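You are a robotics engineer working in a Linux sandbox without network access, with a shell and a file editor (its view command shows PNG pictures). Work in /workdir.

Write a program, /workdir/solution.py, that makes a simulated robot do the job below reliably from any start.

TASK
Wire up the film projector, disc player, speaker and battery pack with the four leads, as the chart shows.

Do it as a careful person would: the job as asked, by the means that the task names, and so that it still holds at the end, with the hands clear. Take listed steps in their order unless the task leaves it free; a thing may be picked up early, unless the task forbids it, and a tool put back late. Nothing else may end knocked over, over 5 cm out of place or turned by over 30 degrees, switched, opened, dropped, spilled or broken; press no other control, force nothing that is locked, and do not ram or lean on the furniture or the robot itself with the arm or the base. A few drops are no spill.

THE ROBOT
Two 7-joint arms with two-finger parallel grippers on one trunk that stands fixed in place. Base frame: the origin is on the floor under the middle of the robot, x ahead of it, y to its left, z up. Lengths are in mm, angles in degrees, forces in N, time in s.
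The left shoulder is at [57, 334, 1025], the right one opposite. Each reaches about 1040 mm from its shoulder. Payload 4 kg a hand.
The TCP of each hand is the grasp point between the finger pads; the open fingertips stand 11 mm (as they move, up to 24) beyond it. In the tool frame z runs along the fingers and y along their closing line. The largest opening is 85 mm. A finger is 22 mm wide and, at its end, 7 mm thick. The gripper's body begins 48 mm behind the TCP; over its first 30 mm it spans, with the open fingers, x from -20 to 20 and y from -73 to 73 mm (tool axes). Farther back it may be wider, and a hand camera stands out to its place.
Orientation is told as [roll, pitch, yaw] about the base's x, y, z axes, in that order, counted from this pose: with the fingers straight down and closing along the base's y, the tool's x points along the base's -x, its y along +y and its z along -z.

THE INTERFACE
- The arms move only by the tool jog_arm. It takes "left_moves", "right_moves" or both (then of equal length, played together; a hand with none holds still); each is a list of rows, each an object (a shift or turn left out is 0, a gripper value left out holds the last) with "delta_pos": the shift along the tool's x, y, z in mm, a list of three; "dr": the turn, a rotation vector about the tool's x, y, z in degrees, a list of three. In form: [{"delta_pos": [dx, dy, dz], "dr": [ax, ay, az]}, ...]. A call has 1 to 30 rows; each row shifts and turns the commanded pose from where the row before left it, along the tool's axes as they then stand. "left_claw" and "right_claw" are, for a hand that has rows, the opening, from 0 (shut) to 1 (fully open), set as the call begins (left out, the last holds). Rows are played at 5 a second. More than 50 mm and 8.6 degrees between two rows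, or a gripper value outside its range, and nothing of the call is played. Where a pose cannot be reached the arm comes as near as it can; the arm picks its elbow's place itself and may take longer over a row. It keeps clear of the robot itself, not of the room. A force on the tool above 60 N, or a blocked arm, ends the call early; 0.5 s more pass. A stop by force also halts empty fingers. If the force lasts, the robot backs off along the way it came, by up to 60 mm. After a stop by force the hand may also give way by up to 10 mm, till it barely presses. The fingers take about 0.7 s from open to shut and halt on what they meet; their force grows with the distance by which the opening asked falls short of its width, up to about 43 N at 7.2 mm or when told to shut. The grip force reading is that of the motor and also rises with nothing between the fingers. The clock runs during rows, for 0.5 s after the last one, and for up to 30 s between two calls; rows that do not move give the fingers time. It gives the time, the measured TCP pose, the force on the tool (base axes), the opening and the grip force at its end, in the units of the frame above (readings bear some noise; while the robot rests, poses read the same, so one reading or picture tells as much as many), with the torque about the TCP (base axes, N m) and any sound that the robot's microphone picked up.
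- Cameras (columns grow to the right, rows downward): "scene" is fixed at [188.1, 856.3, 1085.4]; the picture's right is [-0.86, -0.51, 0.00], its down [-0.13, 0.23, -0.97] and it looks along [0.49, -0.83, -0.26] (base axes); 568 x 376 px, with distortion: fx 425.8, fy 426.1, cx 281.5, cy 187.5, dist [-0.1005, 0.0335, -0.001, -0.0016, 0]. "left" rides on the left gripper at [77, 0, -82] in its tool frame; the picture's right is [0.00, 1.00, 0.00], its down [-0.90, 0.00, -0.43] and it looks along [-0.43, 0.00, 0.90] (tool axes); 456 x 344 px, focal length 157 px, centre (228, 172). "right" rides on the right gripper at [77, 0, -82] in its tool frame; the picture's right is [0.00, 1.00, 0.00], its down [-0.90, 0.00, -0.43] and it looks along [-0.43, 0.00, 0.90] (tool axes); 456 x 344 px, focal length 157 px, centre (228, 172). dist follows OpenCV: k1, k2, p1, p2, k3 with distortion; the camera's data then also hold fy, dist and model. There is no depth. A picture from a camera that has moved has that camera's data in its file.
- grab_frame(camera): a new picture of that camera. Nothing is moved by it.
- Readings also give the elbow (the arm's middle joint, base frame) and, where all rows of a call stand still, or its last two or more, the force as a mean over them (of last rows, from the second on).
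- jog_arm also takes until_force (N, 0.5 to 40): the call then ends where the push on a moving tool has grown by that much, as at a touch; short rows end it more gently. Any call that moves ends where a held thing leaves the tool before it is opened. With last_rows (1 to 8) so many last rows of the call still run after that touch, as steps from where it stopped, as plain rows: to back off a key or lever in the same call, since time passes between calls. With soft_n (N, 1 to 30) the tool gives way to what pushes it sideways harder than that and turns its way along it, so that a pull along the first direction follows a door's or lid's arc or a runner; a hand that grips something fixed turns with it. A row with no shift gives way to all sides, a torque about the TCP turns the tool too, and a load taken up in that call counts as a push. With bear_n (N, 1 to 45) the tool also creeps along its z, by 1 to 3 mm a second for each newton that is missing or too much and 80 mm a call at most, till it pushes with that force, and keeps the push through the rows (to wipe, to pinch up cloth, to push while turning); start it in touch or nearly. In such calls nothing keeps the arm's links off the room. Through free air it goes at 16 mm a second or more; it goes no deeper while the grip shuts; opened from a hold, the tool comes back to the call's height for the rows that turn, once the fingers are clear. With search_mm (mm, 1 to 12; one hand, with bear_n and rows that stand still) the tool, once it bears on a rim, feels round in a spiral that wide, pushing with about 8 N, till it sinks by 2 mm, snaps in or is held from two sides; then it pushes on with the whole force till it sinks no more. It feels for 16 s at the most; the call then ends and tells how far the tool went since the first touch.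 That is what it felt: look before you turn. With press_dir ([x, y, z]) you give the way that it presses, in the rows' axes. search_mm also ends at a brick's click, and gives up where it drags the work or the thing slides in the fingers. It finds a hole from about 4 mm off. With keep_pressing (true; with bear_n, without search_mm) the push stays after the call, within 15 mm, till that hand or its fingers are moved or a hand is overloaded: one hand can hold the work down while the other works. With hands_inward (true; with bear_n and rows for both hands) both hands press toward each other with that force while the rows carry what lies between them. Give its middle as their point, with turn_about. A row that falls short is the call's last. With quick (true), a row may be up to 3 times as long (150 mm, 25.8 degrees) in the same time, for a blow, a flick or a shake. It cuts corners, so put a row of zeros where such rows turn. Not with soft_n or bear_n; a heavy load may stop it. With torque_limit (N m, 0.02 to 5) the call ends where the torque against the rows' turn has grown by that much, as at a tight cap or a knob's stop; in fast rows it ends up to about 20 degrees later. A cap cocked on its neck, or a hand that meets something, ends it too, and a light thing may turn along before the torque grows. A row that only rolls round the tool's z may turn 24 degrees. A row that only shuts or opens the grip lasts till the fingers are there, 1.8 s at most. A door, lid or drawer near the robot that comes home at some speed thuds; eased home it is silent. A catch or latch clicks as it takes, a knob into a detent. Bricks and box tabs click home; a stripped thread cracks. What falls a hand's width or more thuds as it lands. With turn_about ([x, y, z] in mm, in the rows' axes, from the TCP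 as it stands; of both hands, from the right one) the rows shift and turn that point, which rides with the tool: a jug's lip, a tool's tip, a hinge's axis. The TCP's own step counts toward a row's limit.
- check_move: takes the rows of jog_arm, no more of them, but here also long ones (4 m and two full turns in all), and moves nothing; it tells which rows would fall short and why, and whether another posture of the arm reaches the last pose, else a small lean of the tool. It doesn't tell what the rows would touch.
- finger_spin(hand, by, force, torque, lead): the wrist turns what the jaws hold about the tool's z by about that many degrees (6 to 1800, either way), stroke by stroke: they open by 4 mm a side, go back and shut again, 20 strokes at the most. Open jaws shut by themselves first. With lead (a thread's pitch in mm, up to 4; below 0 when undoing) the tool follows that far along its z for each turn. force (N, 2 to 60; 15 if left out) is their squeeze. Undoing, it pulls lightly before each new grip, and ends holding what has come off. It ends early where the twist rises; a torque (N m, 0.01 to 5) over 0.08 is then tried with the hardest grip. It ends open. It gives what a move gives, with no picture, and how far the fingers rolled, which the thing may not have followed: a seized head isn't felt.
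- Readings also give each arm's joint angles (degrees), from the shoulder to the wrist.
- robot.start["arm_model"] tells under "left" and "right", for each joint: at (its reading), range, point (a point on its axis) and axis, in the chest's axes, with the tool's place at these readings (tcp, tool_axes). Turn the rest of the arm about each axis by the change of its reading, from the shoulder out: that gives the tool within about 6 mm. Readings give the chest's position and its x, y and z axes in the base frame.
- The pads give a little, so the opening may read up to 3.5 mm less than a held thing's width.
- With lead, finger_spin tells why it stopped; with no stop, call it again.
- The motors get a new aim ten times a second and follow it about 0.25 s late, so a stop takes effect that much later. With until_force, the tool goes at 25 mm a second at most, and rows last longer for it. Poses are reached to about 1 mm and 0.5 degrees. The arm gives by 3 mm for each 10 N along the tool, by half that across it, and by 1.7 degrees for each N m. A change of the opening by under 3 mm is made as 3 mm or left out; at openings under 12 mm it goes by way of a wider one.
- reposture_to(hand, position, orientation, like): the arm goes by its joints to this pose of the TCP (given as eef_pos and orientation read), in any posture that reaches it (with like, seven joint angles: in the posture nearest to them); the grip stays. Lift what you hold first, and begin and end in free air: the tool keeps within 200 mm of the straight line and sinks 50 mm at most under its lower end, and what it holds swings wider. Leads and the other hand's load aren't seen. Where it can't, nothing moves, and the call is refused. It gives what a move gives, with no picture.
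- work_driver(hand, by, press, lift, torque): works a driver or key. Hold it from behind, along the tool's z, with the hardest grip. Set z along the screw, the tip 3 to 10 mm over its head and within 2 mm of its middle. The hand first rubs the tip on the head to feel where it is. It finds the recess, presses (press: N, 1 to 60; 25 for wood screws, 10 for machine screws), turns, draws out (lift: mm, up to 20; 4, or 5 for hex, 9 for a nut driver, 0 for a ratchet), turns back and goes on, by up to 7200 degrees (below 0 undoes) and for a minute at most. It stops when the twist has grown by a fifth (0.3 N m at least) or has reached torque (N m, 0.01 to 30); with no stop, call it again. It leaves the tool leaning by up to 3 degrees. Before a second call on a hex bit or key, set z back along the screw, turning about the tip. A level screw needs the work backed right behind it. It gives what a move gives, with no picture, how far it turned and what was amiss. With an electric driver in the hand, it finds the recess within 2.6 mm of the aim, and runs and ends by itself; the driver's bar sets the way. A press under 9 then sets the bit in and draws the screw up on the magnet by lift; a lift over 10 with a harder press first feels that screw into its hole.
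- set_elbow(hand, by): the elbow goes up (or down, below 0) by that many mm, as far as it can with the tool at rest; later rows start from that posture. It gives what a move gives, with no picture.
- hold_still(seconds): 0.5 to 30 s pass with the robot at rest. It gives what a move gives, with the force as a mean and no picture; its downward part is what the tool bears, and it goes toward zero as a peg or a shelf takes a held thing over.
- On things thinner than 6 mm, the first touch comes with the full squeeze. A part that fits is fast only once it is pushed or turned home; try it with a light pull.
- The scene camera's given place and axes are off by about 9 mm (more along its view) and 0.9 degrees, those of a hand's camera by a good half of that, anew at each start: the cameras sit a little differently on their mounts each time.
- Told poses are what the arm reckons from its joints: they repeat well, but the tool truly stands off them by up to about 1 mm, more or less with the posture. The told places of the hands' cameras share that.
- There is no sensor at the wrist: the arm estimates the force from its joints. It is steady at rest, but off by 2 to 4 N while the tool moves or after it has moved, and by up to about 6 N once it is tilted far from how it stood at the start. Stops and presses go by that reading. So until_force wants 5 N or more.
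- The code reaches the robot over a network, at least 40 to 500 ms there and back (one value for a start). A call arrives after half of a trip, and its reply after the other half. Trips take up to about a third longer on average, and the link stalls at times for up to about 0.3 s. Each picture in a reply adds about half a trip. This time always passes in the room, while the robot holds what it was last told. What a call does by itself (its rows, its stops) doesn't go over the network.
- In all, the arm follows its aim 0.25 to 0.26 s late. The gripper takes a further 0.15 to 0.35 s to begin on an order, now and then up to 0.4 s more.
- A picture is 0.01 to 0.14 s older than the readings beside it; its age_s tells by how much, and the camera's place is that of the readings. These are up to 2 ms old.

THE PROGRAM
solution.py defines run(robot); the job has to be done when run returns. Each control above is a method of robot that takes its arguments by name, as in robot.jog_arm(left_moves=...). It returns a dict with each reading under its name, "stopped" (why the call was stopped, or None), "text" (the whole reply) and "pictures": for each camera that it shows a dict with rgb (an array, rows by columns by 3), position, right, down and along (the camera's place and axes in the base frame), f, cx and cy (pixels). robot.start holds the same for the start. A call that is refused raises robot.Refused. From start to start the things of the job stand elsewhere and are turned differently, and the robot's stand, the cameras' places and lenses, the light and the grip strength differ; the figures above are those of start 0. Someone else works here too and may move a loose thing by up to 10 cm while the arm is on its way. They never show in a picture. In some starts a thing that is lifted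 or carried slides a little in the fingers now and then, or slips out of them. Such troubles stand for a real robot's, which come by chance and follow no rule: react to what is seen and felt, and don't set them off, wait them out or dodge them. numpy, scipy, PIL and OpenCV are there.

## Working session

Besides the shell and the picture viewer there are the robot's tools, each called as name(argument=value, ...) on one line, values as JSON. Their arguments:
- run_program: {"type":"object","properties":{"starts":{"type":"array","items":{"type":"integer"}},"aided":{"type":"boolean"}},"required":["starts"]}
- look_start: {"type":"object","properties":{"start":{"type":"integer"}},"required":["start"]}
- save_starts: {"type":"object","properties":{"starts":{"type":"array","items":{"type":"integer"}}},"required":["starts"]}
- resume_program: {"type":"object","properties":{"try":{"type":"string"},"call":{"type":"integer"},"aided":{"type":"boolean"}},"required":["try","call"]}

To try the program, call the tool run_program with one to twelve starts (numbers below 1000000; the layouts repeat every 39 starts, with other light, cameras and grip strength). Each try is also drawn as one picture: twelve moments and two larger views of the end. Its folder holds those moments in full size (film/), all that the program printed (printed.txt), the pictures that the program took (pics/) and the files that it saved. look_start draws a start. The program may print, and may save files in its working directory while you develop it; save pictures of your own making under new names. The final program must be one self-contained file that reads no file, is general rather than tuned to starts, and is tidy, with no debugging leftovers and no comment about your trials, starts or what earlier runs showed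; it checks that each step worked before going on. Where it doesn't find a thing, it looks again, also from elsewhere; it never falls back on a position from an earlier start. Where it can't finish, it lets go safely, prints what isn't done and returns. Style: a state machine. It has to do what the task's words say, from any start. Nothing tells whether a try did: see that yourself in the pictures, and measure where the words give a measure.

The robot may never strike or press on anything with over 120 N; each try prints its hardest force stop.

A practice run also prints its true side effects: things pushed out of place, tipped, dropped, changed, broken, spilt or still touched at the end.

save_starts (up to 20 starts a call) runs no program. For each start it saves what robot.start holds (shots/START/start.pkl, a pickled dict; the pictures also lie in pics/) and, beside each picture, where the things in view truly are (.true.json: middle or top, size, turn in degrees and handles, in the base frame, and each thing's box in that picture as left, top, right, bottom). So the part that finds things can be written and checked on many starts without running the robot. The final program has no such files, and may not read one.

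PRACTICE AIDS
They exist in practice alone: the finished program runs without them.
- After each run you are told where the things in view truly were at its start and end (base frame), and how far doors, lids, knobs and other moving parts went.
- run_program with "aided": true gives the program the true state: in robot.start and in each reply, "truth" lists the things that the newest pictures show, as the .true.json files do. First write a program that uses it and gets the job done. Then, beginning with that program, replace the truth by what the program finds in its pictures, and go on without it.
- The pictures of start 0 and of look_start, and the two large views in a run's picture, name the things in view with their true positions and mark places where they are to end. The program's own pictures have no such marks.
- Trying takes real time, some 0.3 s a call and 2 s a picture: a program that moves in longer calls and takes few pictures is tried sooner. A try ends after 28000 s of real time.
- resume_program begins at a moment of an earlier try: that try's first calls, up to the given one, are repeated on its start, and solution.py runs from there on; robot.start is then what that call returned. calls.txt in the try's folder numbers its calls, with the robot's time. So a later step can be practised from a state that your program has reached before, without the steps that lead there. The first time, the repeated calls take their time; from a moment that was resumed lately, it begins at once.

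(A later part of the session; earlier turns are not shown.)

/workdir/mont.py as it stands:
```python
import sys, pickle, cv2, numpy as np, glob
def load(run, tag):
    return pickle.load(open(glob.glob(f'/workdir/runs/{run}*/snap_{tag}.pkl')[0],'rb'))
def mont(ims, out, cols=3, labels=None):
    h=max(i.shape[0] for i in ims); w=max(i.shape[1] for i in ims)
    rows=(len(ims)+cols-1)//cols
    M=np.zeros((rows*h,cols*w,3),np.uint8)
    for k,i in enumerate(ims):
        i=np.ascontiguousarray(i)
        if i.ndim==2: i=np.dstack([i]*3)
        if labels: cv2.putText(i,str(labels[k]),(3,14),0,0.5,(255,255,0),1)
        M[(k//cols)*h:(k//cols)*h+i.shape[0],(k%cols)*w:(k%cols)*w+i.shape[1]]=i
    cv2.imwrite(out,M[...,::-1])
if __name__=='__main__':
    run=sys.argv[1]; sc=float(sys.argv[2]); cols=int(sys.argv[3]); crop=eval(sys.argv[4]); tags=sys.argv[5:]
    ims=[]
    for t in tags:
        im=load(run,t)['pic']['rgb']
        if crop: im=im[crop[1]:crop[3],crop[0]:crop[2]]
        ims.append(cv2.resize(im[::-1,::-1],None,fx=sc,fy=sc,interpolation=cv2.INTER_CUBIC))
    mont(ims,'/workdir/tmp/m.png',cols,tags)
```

View /workdir/tmp/m.png

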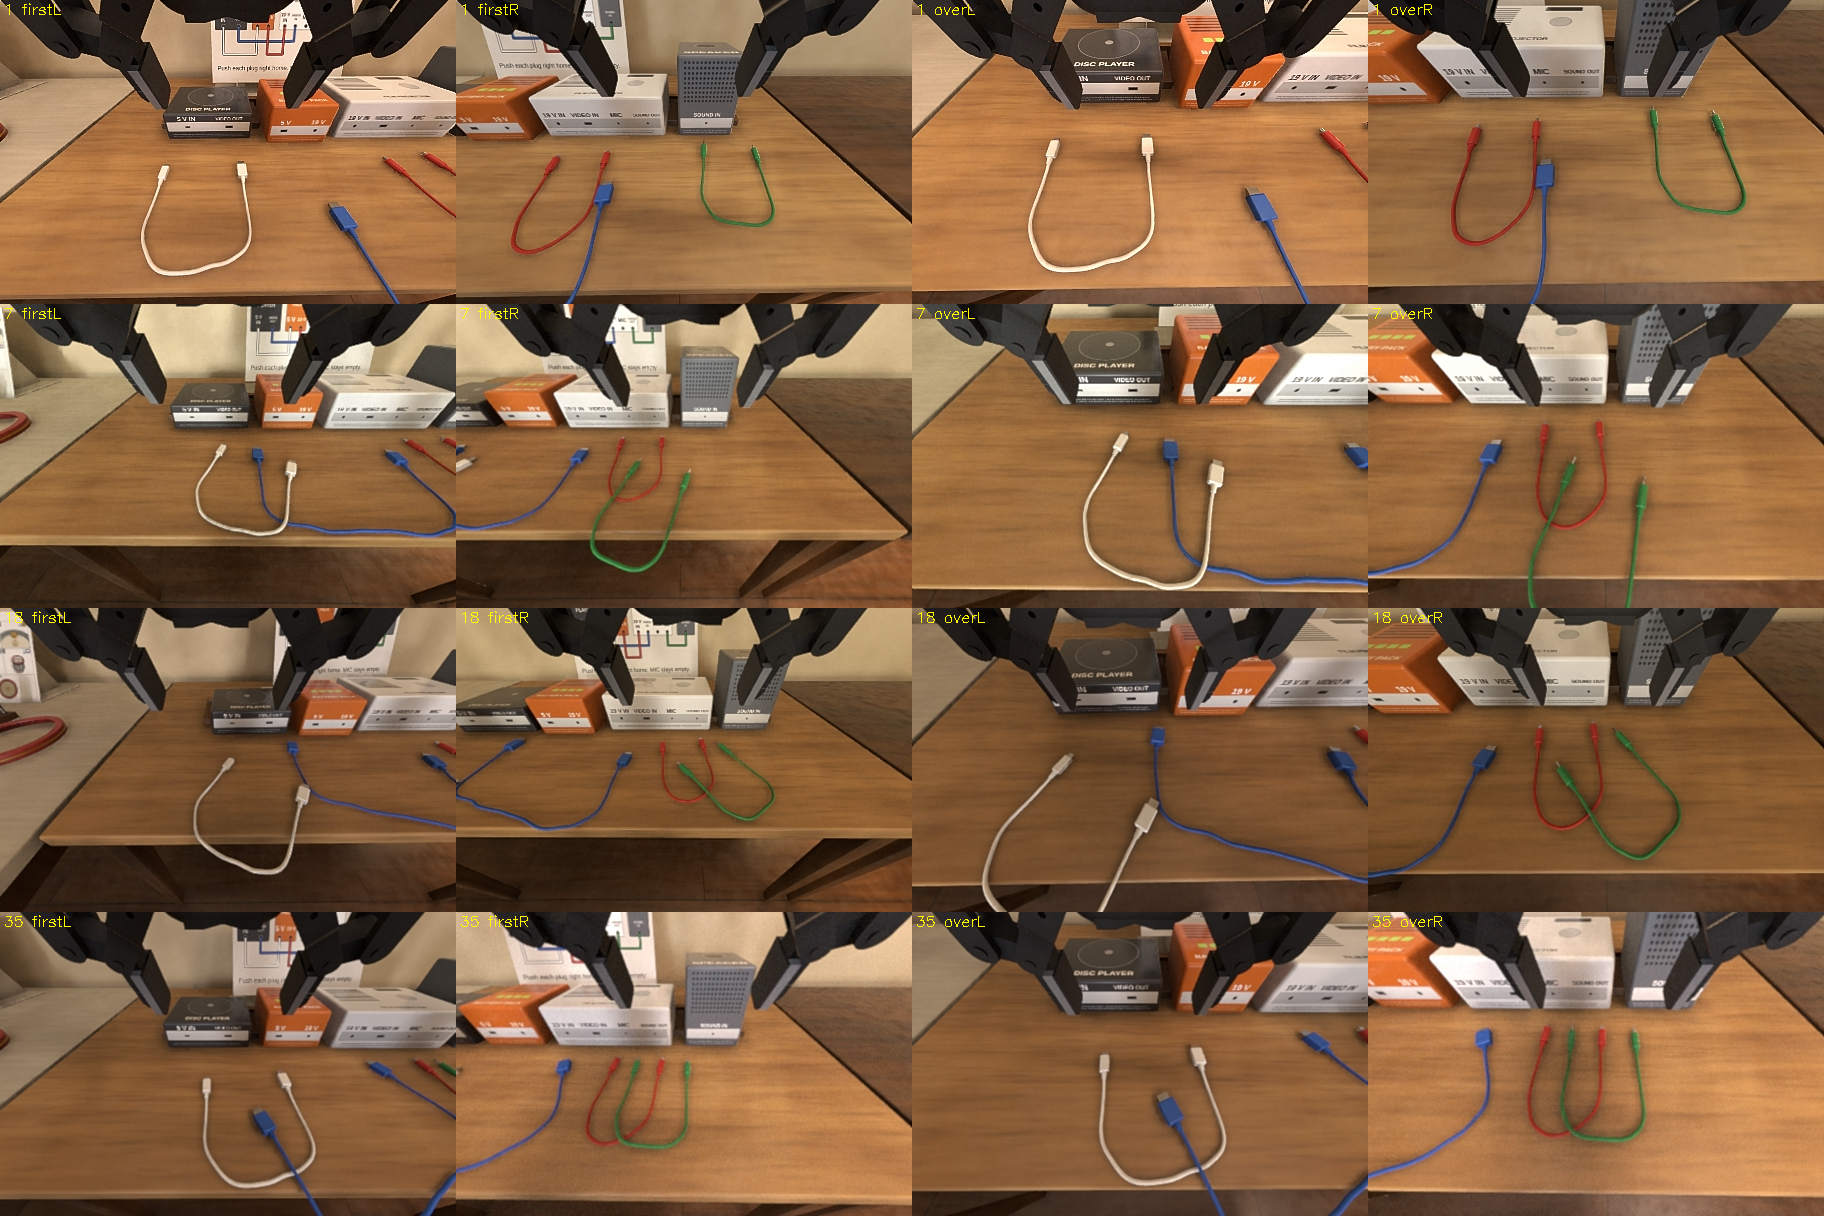

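```bash
mkdir -p /workdir/src; cd /workdir/src; cat > 01_head.py <<'EOF'
"""Wires up the film projector, disc player, speaker and battery pack as the chart shows.

The program is a state machine (see Job). It finds the devices, calibrates both hand cameras
on their sockets, and then takes one plug after the other from the table to its socket.
Lengths are in mm, angles in degrees and forces in N, all in the base frame unless told otherwise.
"""
import enum
import itertools
from dataclasses import dataclass, field, replace

import cv2
import numpy as np
from scipy.optimize import least_squares
from scipy.spatial.transform import Rotation

# ---------------------------------------------------------------------------------------------
# The things of the job
# ---------------------------------------------------------------------------------------------

TABLE_GUESS = 740.0          # usual height of a table; each hand measures the true one
TABLE_RGB = (165, 115, 60)
SOCKET_HEIGHT = 36.0         # of a socket's middle over the table
STRIP_HALF = 12.0            # half height of the light strip that bears the sockets
STRIP_INSET = 5.5            # from the strip's ends to the device's sides
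DEVICE_DEPTH = 160.0
RELIEF = 11.0                # length of the sleeve between a plug's body and its cord


@dataclass(frozen=True)
class PlugKind:
    """A plug. Its origin is the middle of its body's front, and its x runs towards its pin."""
    name: str
    colour: str
    width: float
    height: float
    length: float
    pin: float
    hole: tuple
    is_round: bool


USB_C = PlugKind("USB-C", "white", 13, 9, 26, 7, (9.3, 3.4), False)
USB_A = PlugKind("USB-A", "white", 17, 10, 26, 10, (13.0, 5.4), False)
HDMI = PlugKind("HDMI", "blue", 21, 12, 27, 9, (14.8, 5.3), False)
BARREL = PlugKind("barrel", "red", 12, 12, 27, 10, (6.1, 6.1), True)
JACK = PlugKind("jack", "green", 11, 11, 27, 14, (4.0, 4.0), True)
KINDS = (USB_C, USB_A, HDMI, BARREL, JACK)
LEAD_RGB = {"white": (225, 215, 195), "blue": (60, 95, 175), "red": (200, 50, 40), "green": (55, 130, 60)}


@dataclass(frozen=True)
class DeviceKind:
    """A device. Its origin is on the table under the middle of its face, and its x runs into it."""
    name: str
    width: float
    height: float
    body_rgb: tuple
    strip_rgb: tuple
    sockets: tuple           # each: label, distance to the left of the middle, plug kind


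BATTERY = DeviceKind("battery pack", 130, 95, (195, 90, 35), (190, 185, 178),
                     (("5 V", 33, USB_A), ("19 V", -33, BARREL)))
PROJECTOR = DeviceKind("film projector", 260, 95, (228, 224, 216), (182, 180, 174),
                       (("19 V IN", 95, BARREL), ("VIDEO IN", 32, HDMI), ("MIC", -32, JACK),
                        ("SOUND OUT", -95, JACK)))
PLAYER = DeviceKind("disc player", 190, 68, (62, 58, 58), (215, 210, 202),
                    (("5 V IN", 45, USB_C), ("VIDEO OUT", -45, HDMI)))
SPEAKER = DeviceKind("speaker", 120, 170, (108, 106, 106), (220, 215, 205), (("SOUND IN", 0, JACK),))
DEVICES = (BATTERY, PROJECTOR, PLAYER, SPEAKER)


@dataclass(frozen=True)
class Socket:
    device: DeviceKind
    label: str
    offset: float
    kind: PlugKind

    def __str__(self):
        return f"{self.label} of the {self.device.name}"


def socket_of(device, label):
    return next(Socket(device, *entry) for entry in device.sockets if entry[0] == label)


CHART = {                    # MIC stays empty
    "white": (socket_of(PLAYER, "5 V IN"), socket_of(BATTERY, "5 V")),
    "blue": (socket_of(PLAYER, "VIDEO OUT"), socket_of(PROJECTOR, "VIDEO IN")),
    "red": (socket_of(BATTERY, "19 V"), socket_of(PROJECTOR, "19 V IN")),
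    "green": (socket_of(PROJECTOR, "SOUND OUT"), socket_of(SPEAKER, "SOUND IN")),
}

# ---------------------------------------------------------------------------------------------
# Geometry
# ---------------------------------------------------------------------------------------------

FINGERS_DOWN = np.diag([-1.0, 1.0, -1.0])
UP = np.array([0.0, 0.0, 1.0])


def euler(roll, pitch, yaw):
    return Rotation.from_euler("xyz", (roll, pitch, yaw), degrees=True).as_matrix()


def wrap(angle):
    return (angle + 180.0) % 360.0 - 180.0


def grid(*axes):
    """All combinations of the values on the axes, one to a row."""
    return np.stack(np.meshgrid(*axes, indexing="ij"), -1).reshape(-1, len(axes)).astype(float)


def span(low, high, step):
    return np.linspace(low, high, max(2, int(np.ceil((high - low) / step)) + 1))


@dataclass(frozen=True)
class Pose:
    """A place and axes (the columns of a matrix)."""
    origin: np.ndarray
    axes: np.ndarray

    def __matmul__(self, other):
        return Pose(self.outer(other.origin), self.axes @ other.axes)

    def inverse(self):
        return Pose(-self.origin @ self.axes, self.axes.T)

    def outer(self, points):
        return self.origin + np.asarray(points, float) @ self.axes.T

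    def inner(self, points):
        return (np.asarray(points, float) - self.origin) @ self.axes

    def moved(self, x=0.0, y=0.0, z=0.0):
        """Shifted along its own axes."""
        return Pose(self.outer((x, y, z)), self.axes)

    def plus(self, shift):
        """Shifted along the base's axes."""
        return Pose(self.origin + shift, self.axes)

    def turn_to(self, other):
        """The rotation vector, in its own axes, that turns it like the other."""
        return Rotation.from_matrix(self.axes.T @ other.axes).as_rotvec(degrees=True)

    def towards(self, other, share):
        turn = Rotation.from_rotvec(share * self.turn_to(other), degrees=True).as_matrix()
        return Pose(self.origin + share * (other.origin - self.origin), self.axes @ turn)

    @property
    def yaw(self):
        return np.degrees(np.arctan2(-self.axes[0, 1], self.axes[1, 1]))

    @property
    def pitch(self):
        return -np.degrees(np.arcsin(self.axes[2, 0]))


def level_pose(x, y, z, yaw=0.0, pitch=0.0):
    return Pose(np.array([x, y, z], float), euler(0, pitch, yaw))


def hand_pose(x, y, z, yaw=0.0, lean=0.0):
    """A hand with the fingers down, or leaning so that they point ahead by that angle."""
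    return Pose(np.array([x, y, z], float), euler(0, -lean, yaw) @ FINGERS_DOWN)


def box_distance(points, low, high):
    """Distance of points from a box along the axes; below zero inside it."""
    out = np.maximum(np.subtract(low, points), np.subtract(points, high))
    return np.linalg.norm(np.maximum(out, 0), axis=-1) + np.minimum(out.max(-1), 0)


# ---------------------------------------------------------------------------------------------
# The gripper's shape, in the tool frame
# ---------------------------------------------------------------------------------------------

FULL_OPENING = 85.0
FINGER_HALF = 11.0
FINGER_THICKNESS = 7.0


def finger_reach(opening):
    """How far the fingertips stand beyond the TCP; they swing on links as they shut."""
    return np.sqrt(57.2 ** 2 - (opening / 2 - 5) ** 2) - 32.8


def finger_solids(opening):
    """Corner points of convex solids that hold the fingers, their links and the palm."""
    tip, half = finger_reach(opening), opening / 2
    solids = [grid((-20, 20), (-40, 40), (-78, -46))]
    for side in (-1, 1):
        solids.append(grid((-FINGER_HALF, FINGER_HALF), (side * half, side * (half + 8)), (tip - 42, tip)))
        solids.append(np.vstack([grid((-14, 14), (side * (half + 1), side * (half + 30)), (tip - 40,)),
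                                 grid((-20, 20), (side * 6, side * 73), (-70,))]))
    return solids


def hand_points(opening):
    """Points all over the hand, with its camera, its cable box and the wrist."""
    parts = []
    for solid in finger_solids(opening):
        parts += [solid] + [np.linspace(a, b, 7) for a, b in itertools.combinations(solid, 2)]
    around = np.radians(np.arange(0, 360, 20))
    for z in span(-240, -78, 15):
        radius = 38 if z > -150 else 46
        parts.append(np.stack([radius * np.cos(around), radius * np.sin(around), np.full_like(around, z)], 1))
    parts.append(grid((-58,), span(-20, 20, 10), span(-120, -83, 10)))
    parts.append(grid((66, 97), (-18, 0, 18), (-115, -83)))
    parts.append(grid((76,), span(-48, 48, 16), (-170, -140)))
    return np.vstack(parts)


EOF
cat > 02_view.py <<'EOF'
# ---------------------------------------------------------------------------------------------
# Pictures
# ---------------------------------------------------------------------------------------------


class View:
    """A hand camera's picture. mount holds the camera's shift and turn from its told pose."""

    def __init__(self, picture, hand, opening, mount=None):
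        self.rgb = picture["rgb"].astype(np.float32)
        self.focal, self.centre = picture["f"], np.array([picture["cx"], picture["cy"]])
        u, _, vt = np.linalg.svd(np.stack([picture[key] for key in ("right", "down", "along")], 1))
        self.told = Pose(np.array(picture["position"], float), u @ vt)
        self.hand, self.opening = hand, opening
        self.camera = self.told if mount is None else self.mounted(mount)
        self.clear = self._beside_gripper(margin=10 if mount is None else 1)

    def mounted(self, mount):
        return self.told @ Pose(mount[:3], Rotation.from_rotvec(mount[3:], degrees=True).as_matrix())

    def project(self, points, camera=None):
        seen = (camera or self.camera).inner(points)
        return self.centre + self.focal * seen[..., :2] / np.maximum(seen[..., 2:], 1e-3)

    def pixel_size(self, point):
        return self.camera.inner(point)[2] / self.focal

    def on_plane(self, pixels, plane):
        """Where the pixels' rays meet the plane x = 0 of a pose."""
        rays = np.concatenate([(pixels - self.centre) / self.focal, np.ones(pixels.shape[:-1] + (1,))], -1)
        rays = rays @ self.camera.axes.T @ plane.axes
        eye = plane.inner(self.camera.origin)
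        return eye - rays * (eye[0] / rays[..., :1])

    def sample(self, image, points):
        """The image's values at a two-dimensional array of points; zero outside the picture."""
        pixels = np.clip(self.project(points), -9, 9999).astype(np.float32)
        return cv2.remap(image, pixels[..., 0], pixels[..., 1], cv2.INTER_LINEAR)

    def _beside_gripper(self, margin):
        hidden = np.zeros(self.rgb.shape[:2], np.uint8)
        for solid in finger_solids(self.opening):
            corners = np.clip(self.project(self.hand.outer(solid)), -9999, 9999)
            cv2.fillConvexPoly(hidden, cv2.convexHull(np.round(corners).astype(np.int32)), 1)
        return 1.0 - cv2.dilate(hidden, np.ones((2 * margin + 1,) * 2, np.uint8)).astype(np.float32)


def face_points(face, lefts, heights):
    """Points on a device's face, as rows of heights and columns of distances to the left."""
    return face.outer(grid((0,), heights, lefts)[:, (0, 2, 1)].reshape(len(heights), len(lefts), 3))


EOF
cat > 03_devices.py <<'EOF'
# ---------------------------------------------------------------------------------------------
# Finding the devices and their sockets
# ---------------------------------------------------------------------------------------------


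def face_pattern(device):
    """Points on a device's face and on the table before it, with the log of their colours."""
    end = device.width / 2 - STRIP_INSET
    along = span(-end + 3, end - 3, device.width / 11)
    beside = SOCKET_HEIGHT + np.array([-7, 7])
    body = [6, 20, 52, 62] + ([75, 87] if device.height > 90 else [])
    parts = [(grid((0,), along, beside), device.strip_rgb),
             (grid((0,), (-end + 3, end - 3), (30, 34, 38, 42)), device.strip_rgb),
             (grid((0,), (-end - 3, end + 3), span(26, 46, 3)), device.body_rgb),
             (grid((0,), along, body), device.body_rgb),
             (grid((-12,), along, (0,)), TABLE_RGB)]
    colours = np.vstack([np.tile(np.log(np.add(rgb, 15.0)), (len(points), 1)) for points, rgb in parts])
    return np.vstack([points for points, _ in parts]), colours


def face_scores(view, device, places):
    """How well the picture correlates with the face at each place (rows of x, y, z, yaw)."""
    points, colours = face_pattern(device)
    image = np.dstack([np.log(view.rgb + 15.0), view.clear])
    scores = []
    for part in np.array_split(places, 1 + len(places) // 4000):
        yaw = np.radians(part[:, 3:])
        world = np.stack([part[:, 0:1] + np.cos(yaw) * points[:, 0] - np.sin(yaw) * points[:, 1],
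                          part[:, 1:2] + np.sin(yaw) * points[:, 0] + np.cos(yaw) * points[:, 1],
                          part[:, 2:3] + points[:, 2]], -1)
        got = view.sample(image, world)
        seen = (got[..., 3:] > 0.99).astype(np.float32)
        count = seen.sum(1, keepdims=True) + 1e-6
        found, wanted = (seen * (v - (seen * v).sum(1, keepdims=True) / count)
                         for v in (got[..., :3], colours[None].astype(np.float32)))
        power = [(v * v).sum((1, 2)) + 1e-6 for v in (found, wanted)]
        likeness = (found * wanted).sum((1, 2)) / np.sqrt(power[0] * power[1])
        contrast = np.minimum(1.0, 2.0 * np.sqrt(np.minimum(power[0] / power[1], power[1] / power[0])))
        scores.append(likeness * contrast * np.minimum(1.0, 2.2 * count.ravel() / len(points)))
    return np.concatenate(scores)


def search_face(view, device, places):
    """The best of the places, refined, with its score."""
    scores = face_scores(view, device, places)
    best = places[scores.argmax()]
    for shift, turn in ((3.0, 2.0), (1.0, 0.7)):
        steps = np.arange(-4, 5)
        places = best + grid(shift * steps, shift * steps, (0,), turn * steps)
        scores = face_scores(view, device, places)
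        best = places[scores.argmax()]
    return level_pose(*best), scores.max()


def find_hole(view, face, offset, kind, reach):
    """The pixel of a socket's dark hole, looked for that far round its place, or None."""
    step = 0.25
    size = view.pixel_size(face.outer((0, offset, SOCKET_HEIGHT)))
    if not 0 < size < 0.6 * min(kind.hole):
        return None
    half = np.array(kind.hole) / 2
    extent = np.round((half + max(1.5, 1.4 * size)) / step).astype(int)
    slack = np.round(np.array([reach, min(reach, 5.0)]) / step).astype(int)
    across, up = np.meshgrid(*(step * np.arange(-n, n + 1) for n in extent))
    inside = np.hypot(across, up) < half[0] if kind.is_round else (abs(across) < half[0]) & (abs(up) < half[1])
    template = cv2.GaussianBlur((~inside).astype(np.float32), (0, 0), 0.7 * size / step)
    lefts, ups = (step * np.arange(-n, n + 1) for n in extent + slack)
    patch = view.sample(view.rgb.mean(2), face_points(face, offset + lefts, SOCKET_HEIGHT + ups))
    likeness = cv2.matchTemplate(patch, template, cv2.TM_CCOEFF_NORMED)
    row, column = np.unravel_index(likeness.argmax(), likeness.shape)
    if likeness[row, column] < 0.8 or not (0 < row < 2 * slack[1] and 0 < column < 2 * slack[0]):
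        return None
    window = patch[row:row + template.shape[0], column:column + template.shape[1]]
    if window[template < 0.4].mean() > 0.7 * window[template > 0.8].mean():
        return None
    near = np.clip(likeness - likeness[row, column] + 0.03, 0, None)
    rows, columns = np.indices(near.shape)
    near[np.hypot(rows - row, columns - column) * step > 1.5] = 0
    shift = step * (np.array([(near * columns).sum(), (near * rows).sum()]) / near.sum() - slack)
    return view.project(face.outer((0, offset + shift[0], SOCKET_HEIGHT + shift[1])))


def find_holes(view, device, face, reach):
    """The sockets that show as holes: pairs of the point on the face and its pixel."""
    found = [(offset, find_hole(view, face, offset, kind, reach)) for _, offset, kind in device.sockets]
    return [((0, offset, SOCKET_HEIGHT), pixel) for offset, pixel in found if pixel is not None]


def find_strip_edge(view, device, face):
    """Pixels along the lower edge of the strip."""
    step = 0.25
    lefts = span(-device.width / 2 + 12, device.width / 2 - 12, 3.0)
    heights = SOCKET_HEIGHT - STRIP_HALF + step * np.arange(-20, 21)
    points = face_points(face, lefts, heights)
    contrast = np.subtract(device.strip_rgb, device.body_rgb).astype(np.float32)
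    profile = view.sample(view.rgb @ (contrast / np.linalg.norm(contrast)), points)
    slope = np.gradient(cv2.GaussianBlur(profile, (1, 9), 2), axis=0)
    peak = slope.max(0)
    usable = (view.sample(view.clear, points).min(0) > 0.99) & (peak > 0)
    usable &= abs(slope.argmax(0) - 20) < 15
    if usable.sum() < 8:
        return np.zeros((0, 2))
    usable &= peak > 0.4 * np.median(peak[usable])
    weight = np.clip(slope - 0.6 * peak, 0, None)[:, usable]
    weight[abs(np.arange(41)[:, None] - slope.argmax(0)[usable]) > 8] = 0
    edge = (weight * heights[:, None]).sum(0) / weight.sum(0)
    return view.project(face.outer(np.stack([0 * edge, lefts[usable], edge], 1)))


def refine_face(view, device, face, reach=5.0):
    """Fits the face's place to its holes and its yaw to the strip. Gives it and the holes' offsets."""
    holes = []
    for _ in range(2):
        holes, edge = find_holes(view, device, face, reach), find_strip_edge(view, device, face)
        start = np.array([*face.origin[:2], face.yaw, 0.0])

        def misfit(p):
            pose = level_pose(p[0], p[1], face.origin[2], p[2])
            off_line = view.on_plane(edge, pose)[:, 2] - (SOCKET_HEIGHT - STRIP_HALF + p[3])
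            off_hole = [2.0 * (view.project(pose.outer(point)) - pixel) for point, pixel in holes]
            return np.concatenate([off_line, *off_hole, (p - start) * (0.02, 0.02, 0.1, 0.7)])

        x, y, yaw, _ = least_squares(misfit, start, loss="cauchy", f_scale=0.6).x
        face = level_pose(x, y, face.origin[2], yaw)
    return face, [point[1] for point, pixel in holes
                  if np.linalg.norm(view.project(face.outer(point)) - pixel) < 1.2]


def calibrate(sightings, faces):
    """Solves for a camera's mount, the table's height and the faces from holes seen in several views.

    Each sighting is a view, a device, a point on its face and that point's pixel.
    """
    devices = list({device: None for _, device, _, _ in sightings})
    start = np.concatenate([np.zeros(6), [TABLE_GUESS]] + [[*faces[d].origin[:2], faces[d].yaw] for d in devices])
    doubt = np.array([30.0] * 3 + [3.0] * 3 + [100.0] + [300.0, 300.0, 20.0] * len(devices))

    def poses(p):
        return {d: level_pose(p[7 + 3 * i], p[8 + 3 * i], p[6], p[9 + 3 * i]) for i, d in enumerate(devices)}

    def misfit(p):
        placed = poses(p)
        cameras = {view: view.mounted(p[:6]) for view in {s[0] for s in sightings}}
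        errors = [view.project(placed[device].outer(point), cameras[view]) - pixel
                  for view, device, point, pixel in sightings]
        return np.concatenate(errors + [(p - start) / doubt])

    fit = least_squares(misfit, start, loss="soft_l1", f_scale=0.3)
    scatter = max(0.15, 1.5 * np.median(abs(fit.fun[:2 * len(sightings)])))
    error = scatter * np.sqrt(np.diag(np.linalg.inv(fit.jac.T @ fit.jac))[:3].sum())
    return fit.x[:6], fit.x[6], poses(fit.x), error


EOF
cd ..; cat > dv.py <<'EOF'
import glob, pickle, json, time
src=''.join(open(f).read() for f in sorted(glob.glob('/workdir/src/0[1-9]*.py')))
exec(compile(src,'src','exec'))
from mont import mont
np.set_printoptions(precision=2,suppress=True,linewidth=160)
def snapview(path,hand,mount=None):
    d=pickle.load(open(path,'rb')); l=d['last']
    return View(d['pic'],Pose(np.array(l[hand+'_eef_pos']),euler(*l[hand+'_orientation'])@FINGERS_DOWN),l[hand+'_grip_width'],mount)
S9=(1,4,7,12,16,18,19,23,28,32,35,38)
EOF
cat > t1.py <<'EOF'
from dv import *
for s in S9:
    T=pickle.load(open(f'runs/009_start{s}/truth.pkl','rb'))
    out=[]
    t0=time.time()
    for tag,h in (('firstL','left'),('firstR','right')):
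        v=snapview(f'runs/009_start{s}/snap_{tag}.pkl',h)
        y=v.camera.origin[1]
        for d in DEVICES:
            f,sc=search_face(v,d,grid(span(590,850,7),span(y-420,y+420,5),(740,),(-4,4)))
            t=T.get(d.name)
            e='?' if t is None else '%d,%d,%.0f'%(f.origin[0]-(t['centre'][0]-t['size'][1]/2),f.origin[1]-t['centre'][1],f.yaw-t['yaw']-90)
            out.append('%s%s %.2f(%s)'%(tag[-1],d.name[0],sc,e))
    print(s,' '.join(out),'%.1f'%(time.time()-t0))
EOF
python3 t1.py
```

```text
1 Lb 0.92(-8,2,3) Lf 0.73(4,-29,6) Ld 0.93(-10,1,-1) Ls 0.79(-13,668,-2) Rb 0.92(1,11,2) Rf 0.86(2,7,1) Rd 0.78(-14,-152,-1) Rs 0.88(3,4,-3) 1.9
4 Lb 0.80(-9,-6,0) Lf 0.83(-4,-4,2) Ld 0.73(-8,-6,1) Ls 0.77(-9,659,2) Rb 0.82(-25,-20,-1) Rf 0.85(-16,-2,-3) Rd 0.59(-9,-669,11) Rs 0.89(-18,-2,2) 1.8
7 Lb 0.88(-7,2,0) Lf 0.85(-6,1,1) Ld 0.87(-5,1,0) Ls 0.82(-6,656,0) Rb 0.85(0,-7,-1) Rf 0.88(2,1,-2) Rd 0.70(-5,-668,-0) Rs 0.89(-2,2,1) 1.8
12 Lb 0.89(2,-6,2) Lf 0.79(6,-15,2) Ld 0.95(0,-5,-1) Ls 0.82(0,664,-6) Rb 0.90(-2,7,1) Rf 0.85(1,4,1) Rd 0.67(4,-668,1) Rs 0.89(3,0,-3) 1.8
16 Lb 0.83(-1,-7,-1) Lf 0.63(-3,42,2) Ld 0.91(-2,-3,-1) Ls 0.80(-1,597,-3) Rb 0.89(-11,-9,-1) Rf 0.78(-3,13,-3) Rd 0.58(-10,-661,-3) Rs 0.93(-5,7,5) 1.8
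18 Lb 0.84(0,12,1) Lf 0.63(6,55,0) Ld 0.90(-1,6,1) Ls 0.80(-16,609,2) Rb 0.85(7,-10,-1) Rf 0.86(10,-2,-1) Rd 0.55(6,-59,-2) Rs 0.94(8,-2,1) 1.8
19 Lb 0.90(3,-6,-2) Lf 0.83(6,-33,0) Ld 0.94(-1,0,1) Ls 0.81(19,669,-5) Rb 0.93(-4,-5,0) Rf 0.66(158,-310,3) Rd 0.66(-20,-663,1) Rs 0.90(5,6,1) 1.8
23 Lb 0.81(-5,1,3) Lf 0.75(-1,-17,1) Ld 0.70(-11,1,1) Ls 0.81(-20,662,-3) Rb 0.78(5,5,1) Rf 0.81(11,7,1) Rd 0.43(13,-599,4) Rs 0.83(8,4,-1) 1.8
28 Lb 0.90(-3,6,-1) Lf 0.80(-1,6,1) Ld 0.93(0,6,-1) Ls 0.87(0,606,-5) Rb 0.64(7,-441,-4) Rf 0.93(8,12,1) Rd 0.78(7,-598,1) Rs 0.86(4,2,5) 1.8
32 Lb 0.87(-3,5,3) Lf 0.73(0,6,3) Ld 0.83(0,0,-1) Ls 0.80(-2,665,-4) Rb 0.86(18,21,3) Rf 0.84(16,0,0) Rd 0.62(11,-678,-1) Rs 0.79(15,-18,1) 1.8
35 Lb 0.85(-3,4,2) Lf 0.78(3,-5,4) Ld 0.88(-3,2,-1) Ls 0.80(-4,670,-4) Rb 0.86(13,2,2) Rf 0.85(12,-2,-1) Rd 0.59(8,-678,-1) Rs 0.87(8,-10,-5) 1.8
38 Lb 0.87(-4,-1,-1) Lf 0.63(108,735,-3) Ld 0.91(-3,-3,-1) Ls 0.82(1,597,-0) Rb 0.86(-3,2,1) Rf 0.87(-3,-2,-0) Rd 0.59(-10,-670,2) Rs 0.91(-4,-4,-1) 1.8
```

```bash
cd /workdir; ls; wc -l src/*; cat src/01_head.py
```

```text
ba0.py
base.py
dv.py
exp1.py
exp2.py
exp3.py
exp4.py
exp5.py
exp6.py
exp7.py
geo.py
mont.py
pics
runs
shots
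solution.py
src
start0
t1.py
tmp
  217 src/01_head.py
   52 src/02_view.py
  153 src/03_devices.py
  422 total
"""Wires up the film projector, disc player, speaker and battery pack as the chart shows.

The program is a state machine (see Job). It finds the devices, calibrates both hand cameras
on their sockets, and then takes one plug after the other from the table to its socket.
Lengths are in mm, angles in degrees and forces in N, all in the base frame unless told otherwise.
"""
import enum
import itertools
from dataclasses import dataclass, field, replace

import cv2
import numpy as np
from scipy.optimize import least_squares
from scipy.spatial.transform import Rotation

# ---------------------------------------------------------------------------------------------
# The things of the job
# ---------------------------------------------------------------------------------------------

TABLE_GUESS = 740.0          # usual height of a table; each hand measures the true one
TABLE_RGB = (165, 115, 60)
SOCKET_HEIGHT = 36.0         # of a socket's middle over the table
STRIP_HALF = 12.0            # half height of the light strip that bears the sockets
STRIP_INSET = 5.5            # from the strip's ends to the device's sides
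DEVICE_DEPTH = 160.0
RELIEF = 11.0                # length of the sleeve between a plug's body and its cord


@dataclass(frozen=True)
class PlugKind:
    """A plug. Its origin is the middle of its body's front, and its x runs towards its pin."""
    name: str
    colour: str
    width: float
    height: float
    length: float
    pin: float
    hole: tuple
    is_round: bool


USB_C = PlugKind("USB-C", "white", 13, 9, 26, 7, (9.3, 3.4), False)
USB_A = PlugKind("USB-A", "white", 17, 10, 26, 10, (13.0, 5.4), False)
HDMI = PlugKind("HDMI", "blue", 21, 12, 27, 9, (14.8, 5.3), False)
BARREL = PlugKind("barrel", "red", 12, 12, 27, 10, (6.1, 6.1), True)
JACK = PlugKind("jack", "green", 11, 11, 27, 14, (4.0, 4.0), True)
KINDS = (USB_C, USB_A, HDMI, BARREL, JACK)
LEAD_RGB = {"white": (225, 215, 195), "blue": (60, 95, 175), "red": (200, 50, 40), "green": (55, 130, 60)}


@dataclass(frozen=True)
class DeviceKind:
    """A device. Its origin is on the table under the middle of its face, and its x runs into it."""
    name: str
    width: float
    height: float
    body_rgb: tuple
    strip_rgb: tuple
    sockets: tuple           # each: label, distance to the left of the middle, plug kind


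BATTERY = DeviceKind("battery pack", 130, 95, (195, 90, 35), (190, 185, 178),
                     (("5 V", 33, USB_A), ("19 V", -33, BARREL)))
PROJECTOR = DeviceKind("film projector", 260, 95, (228, 224, 216), (182, 180, 174),
                       (("19 V IN", 95, BARREL), ("VIDEO IN", 32, HDMI), ("MIC", -32, JACK),
                        ("SOUND OUT", -95, JACK)))
PLAYER = DeviceKind("disc player", 190, 68, (62, 58, 58), (215, 210, 202),
                    (("5 V IN", 45, USB_C), ("VIDEO OUT", -45, HDMI)))
SPEAKER = DeviceKind("speaker", 120, 170, (108, 106, 106), (220, 215, 205), (("SOUND IN", 0, JACK),))
DEVICES = (BATTERY, PROJECTOR, PLAYER, SPEAKER)


@dataclass(frozen=True)
class Socket:
    device: DeviceKind
    label: str
    offset: float
    kind: PlugKind

    def __str__(self):
        return f"{self.label} of the {self.device.name}"


def socket_of(device, label):
    return next(Socket(device, *entry) for entry in device.sockets if entry[0] == label)


CHART = {                    # MIC stays empty
    "white": (socket_of(PLAYER, "5 V IN"), socket_of(BATTERY, "5 V")),
    "blue": (socket_of(PLAYER, "VIDEO OUT"), socket_of(PROJECTOR, "VIDEO IN")),
    "red": (socket_of(BATTERY, "19 V"), socket_of(PROJECTOR, "19 V IN")),
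    "green": (socket_of(PROJECTOR, "SOUND OUT"), socket_of(SPEAKER, "SOUND IN")),
}

# ---------------------------------------------------------------------------------------------
# Geometry
# ---------------------------------------------------------------------------------------------

FINGERS_DOWN = np.diag([-1.0, 1.0, -1.0])
UP = np.array([0.0, 0.0, 1.0])


def euler(roll, pitch, yaw):
    return Rotation.from_euler("xyz", (roll, pitch, yaw), degrees=True).as_matrix()


def wrap(angle):
    return (angle + 180.0) % 360.0 - 180.0


def grid(*axes):
    """All combinations of the values on the axes, one to a row."""
    return np.stack(np.meshgrid(*axes, indexing="ij"), -1).reshape(-1, len(axes)).astype(float)


def span(low, high, step):
    return np.linspace(low, high, max(2, int(np.ceil((high - low) / step)) + 1))


@dataclass(frozen=True)
class Pose:
    """A place and axes (the columns of a matrix)."""
    origin: np.ndarray
    axes: np.ndarray

    def __matmul__(self, other):
        return Pose(self.outer(other.origin), self.axes @ other.axes)

    def inverse(self):
        return Pose(-self.origin @ self.axes, self.axes.T)

    def outer(self, points):
        return self.origin + np.asarray(points, float) @ self.axes.T

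    def inner(self, points):
        return (np.asarray(points, float) - self.origin) @ self.axes

    def moved(self, x=0.0, y=0.0, z=0.0):
        """Shifted along its own axes."""
        return Pose(self.outer((x, y, z)), self.axes)

    def plus(self, shift):
        """Shifted along the base's axes."""
        return Pose(self.origin + shift, self.axes)

    def turn_to(self, other):
        """The rotation vector, in its own axes, that turns it like the other."""
        return Rotation.from_matrix(self.axes.T @ other.axes).as_rotvec(degrees=True)

    def towards(self, other, share):
        turn = Rotation.from_rotvec(share * self.turn_to(other), degrees=True).as_matrix()
        return Pose(self.origin + share * (other.origin - self.origin), self.axes @ turn)

    @property
    def yaw(self):
        return np.degrees(np.arctan2(-self.axes[0, 1], self.axes[1, 1]))

    @property
    def pitch(self):
        return -np.degrees(np.arcsin(self.axes[2, 0]))


def level_pose(x, y, z, yaw=0.0, pitch=0.0):
    return Pose(np.array([x, y, z], float), euler(0, pitch, yaw))


def hand_pose(x, y, z, yaw=0.0, lean=0.0):
    """A hand with the fingers down, or leaning so that they point ahead by that angle."""
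    return Pose(np.array([x, y, z], float), euler(0, -lean, yaw) @ FINGERS_DOWN)


def box_distance(points, low, high):
    """Distance of points from a box along the axes; below zero inside it."""
    out = np.maximum(np.subtract(low, points), np.subtract(points, high))
    return np.linalg.norm(np.maximum(out, 0), axis=-1) + np.minimum(out.max(-1), 0)


# ---------------------------------------------------------------------------------------------
# The gripper's shape, in the tool frame
# ---------------------------------------------------------------------------------------------

FULL_OPENING = 85.0
FINGER_HALF = 11.0
FINGER_THICKNESS = 7.0


def finger_reach(opening):
    """How far the fingertips stand beyond the TCP; they swing on links as they shut."""
    return np.sqrt(57.2 ** 2 - (opening / 2 - 5) ** 2) - 32.8


def finger_solids(opening):
    """Corner points of convex solids that hold the fingers, their links and the palm."""
    tip, half = finger_reach(opening), opening / 2
    solids = [grid((-20, 20), (-40, 40), (-78, -46))]
    for side in (-1, 1):
        solids.append(grid((-FINGER_HALF, FINGER_HALF), (side * half, side * (half + 8)), (tip - 42, tip)))
        solids.append(np.vstack([grid((-14, 14), (side * (half + 1), side * (half + 30)), (tip - 40,)),
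                                 grid((-20, 20), (side * 6, side * 73), (-70,))]))
    return solids


def hand_points(opening):
    """Points all over the hand, with its camera, its cable box and the wrist."""
    parts = []
    for solid in finger_solids(opening):
        parts += [solid] + [np.linspace(a, b, 7) for a, b in itertools.combinations(solid, 2)]
    around = np.radians(np.arange(0, 360, 20))
    for z in span(-240, -78, 15):
        radius = 38 if z > -150 else 46
        parts.append(np.stack([radius * np.cos(around), radius * np.sin(around), np.full_like(around, z)], 1))
    parts.append(grid((-58,), span(-20, 20, 10), span(-120, -83, 10)))
    parts.append(grid((66, 97), (-18, 0, 18), (-115, -83)))
    parts.append(grid((76,), span(-48, 48, 16), (-170, -140)))
    return np.vstack(parts)
```

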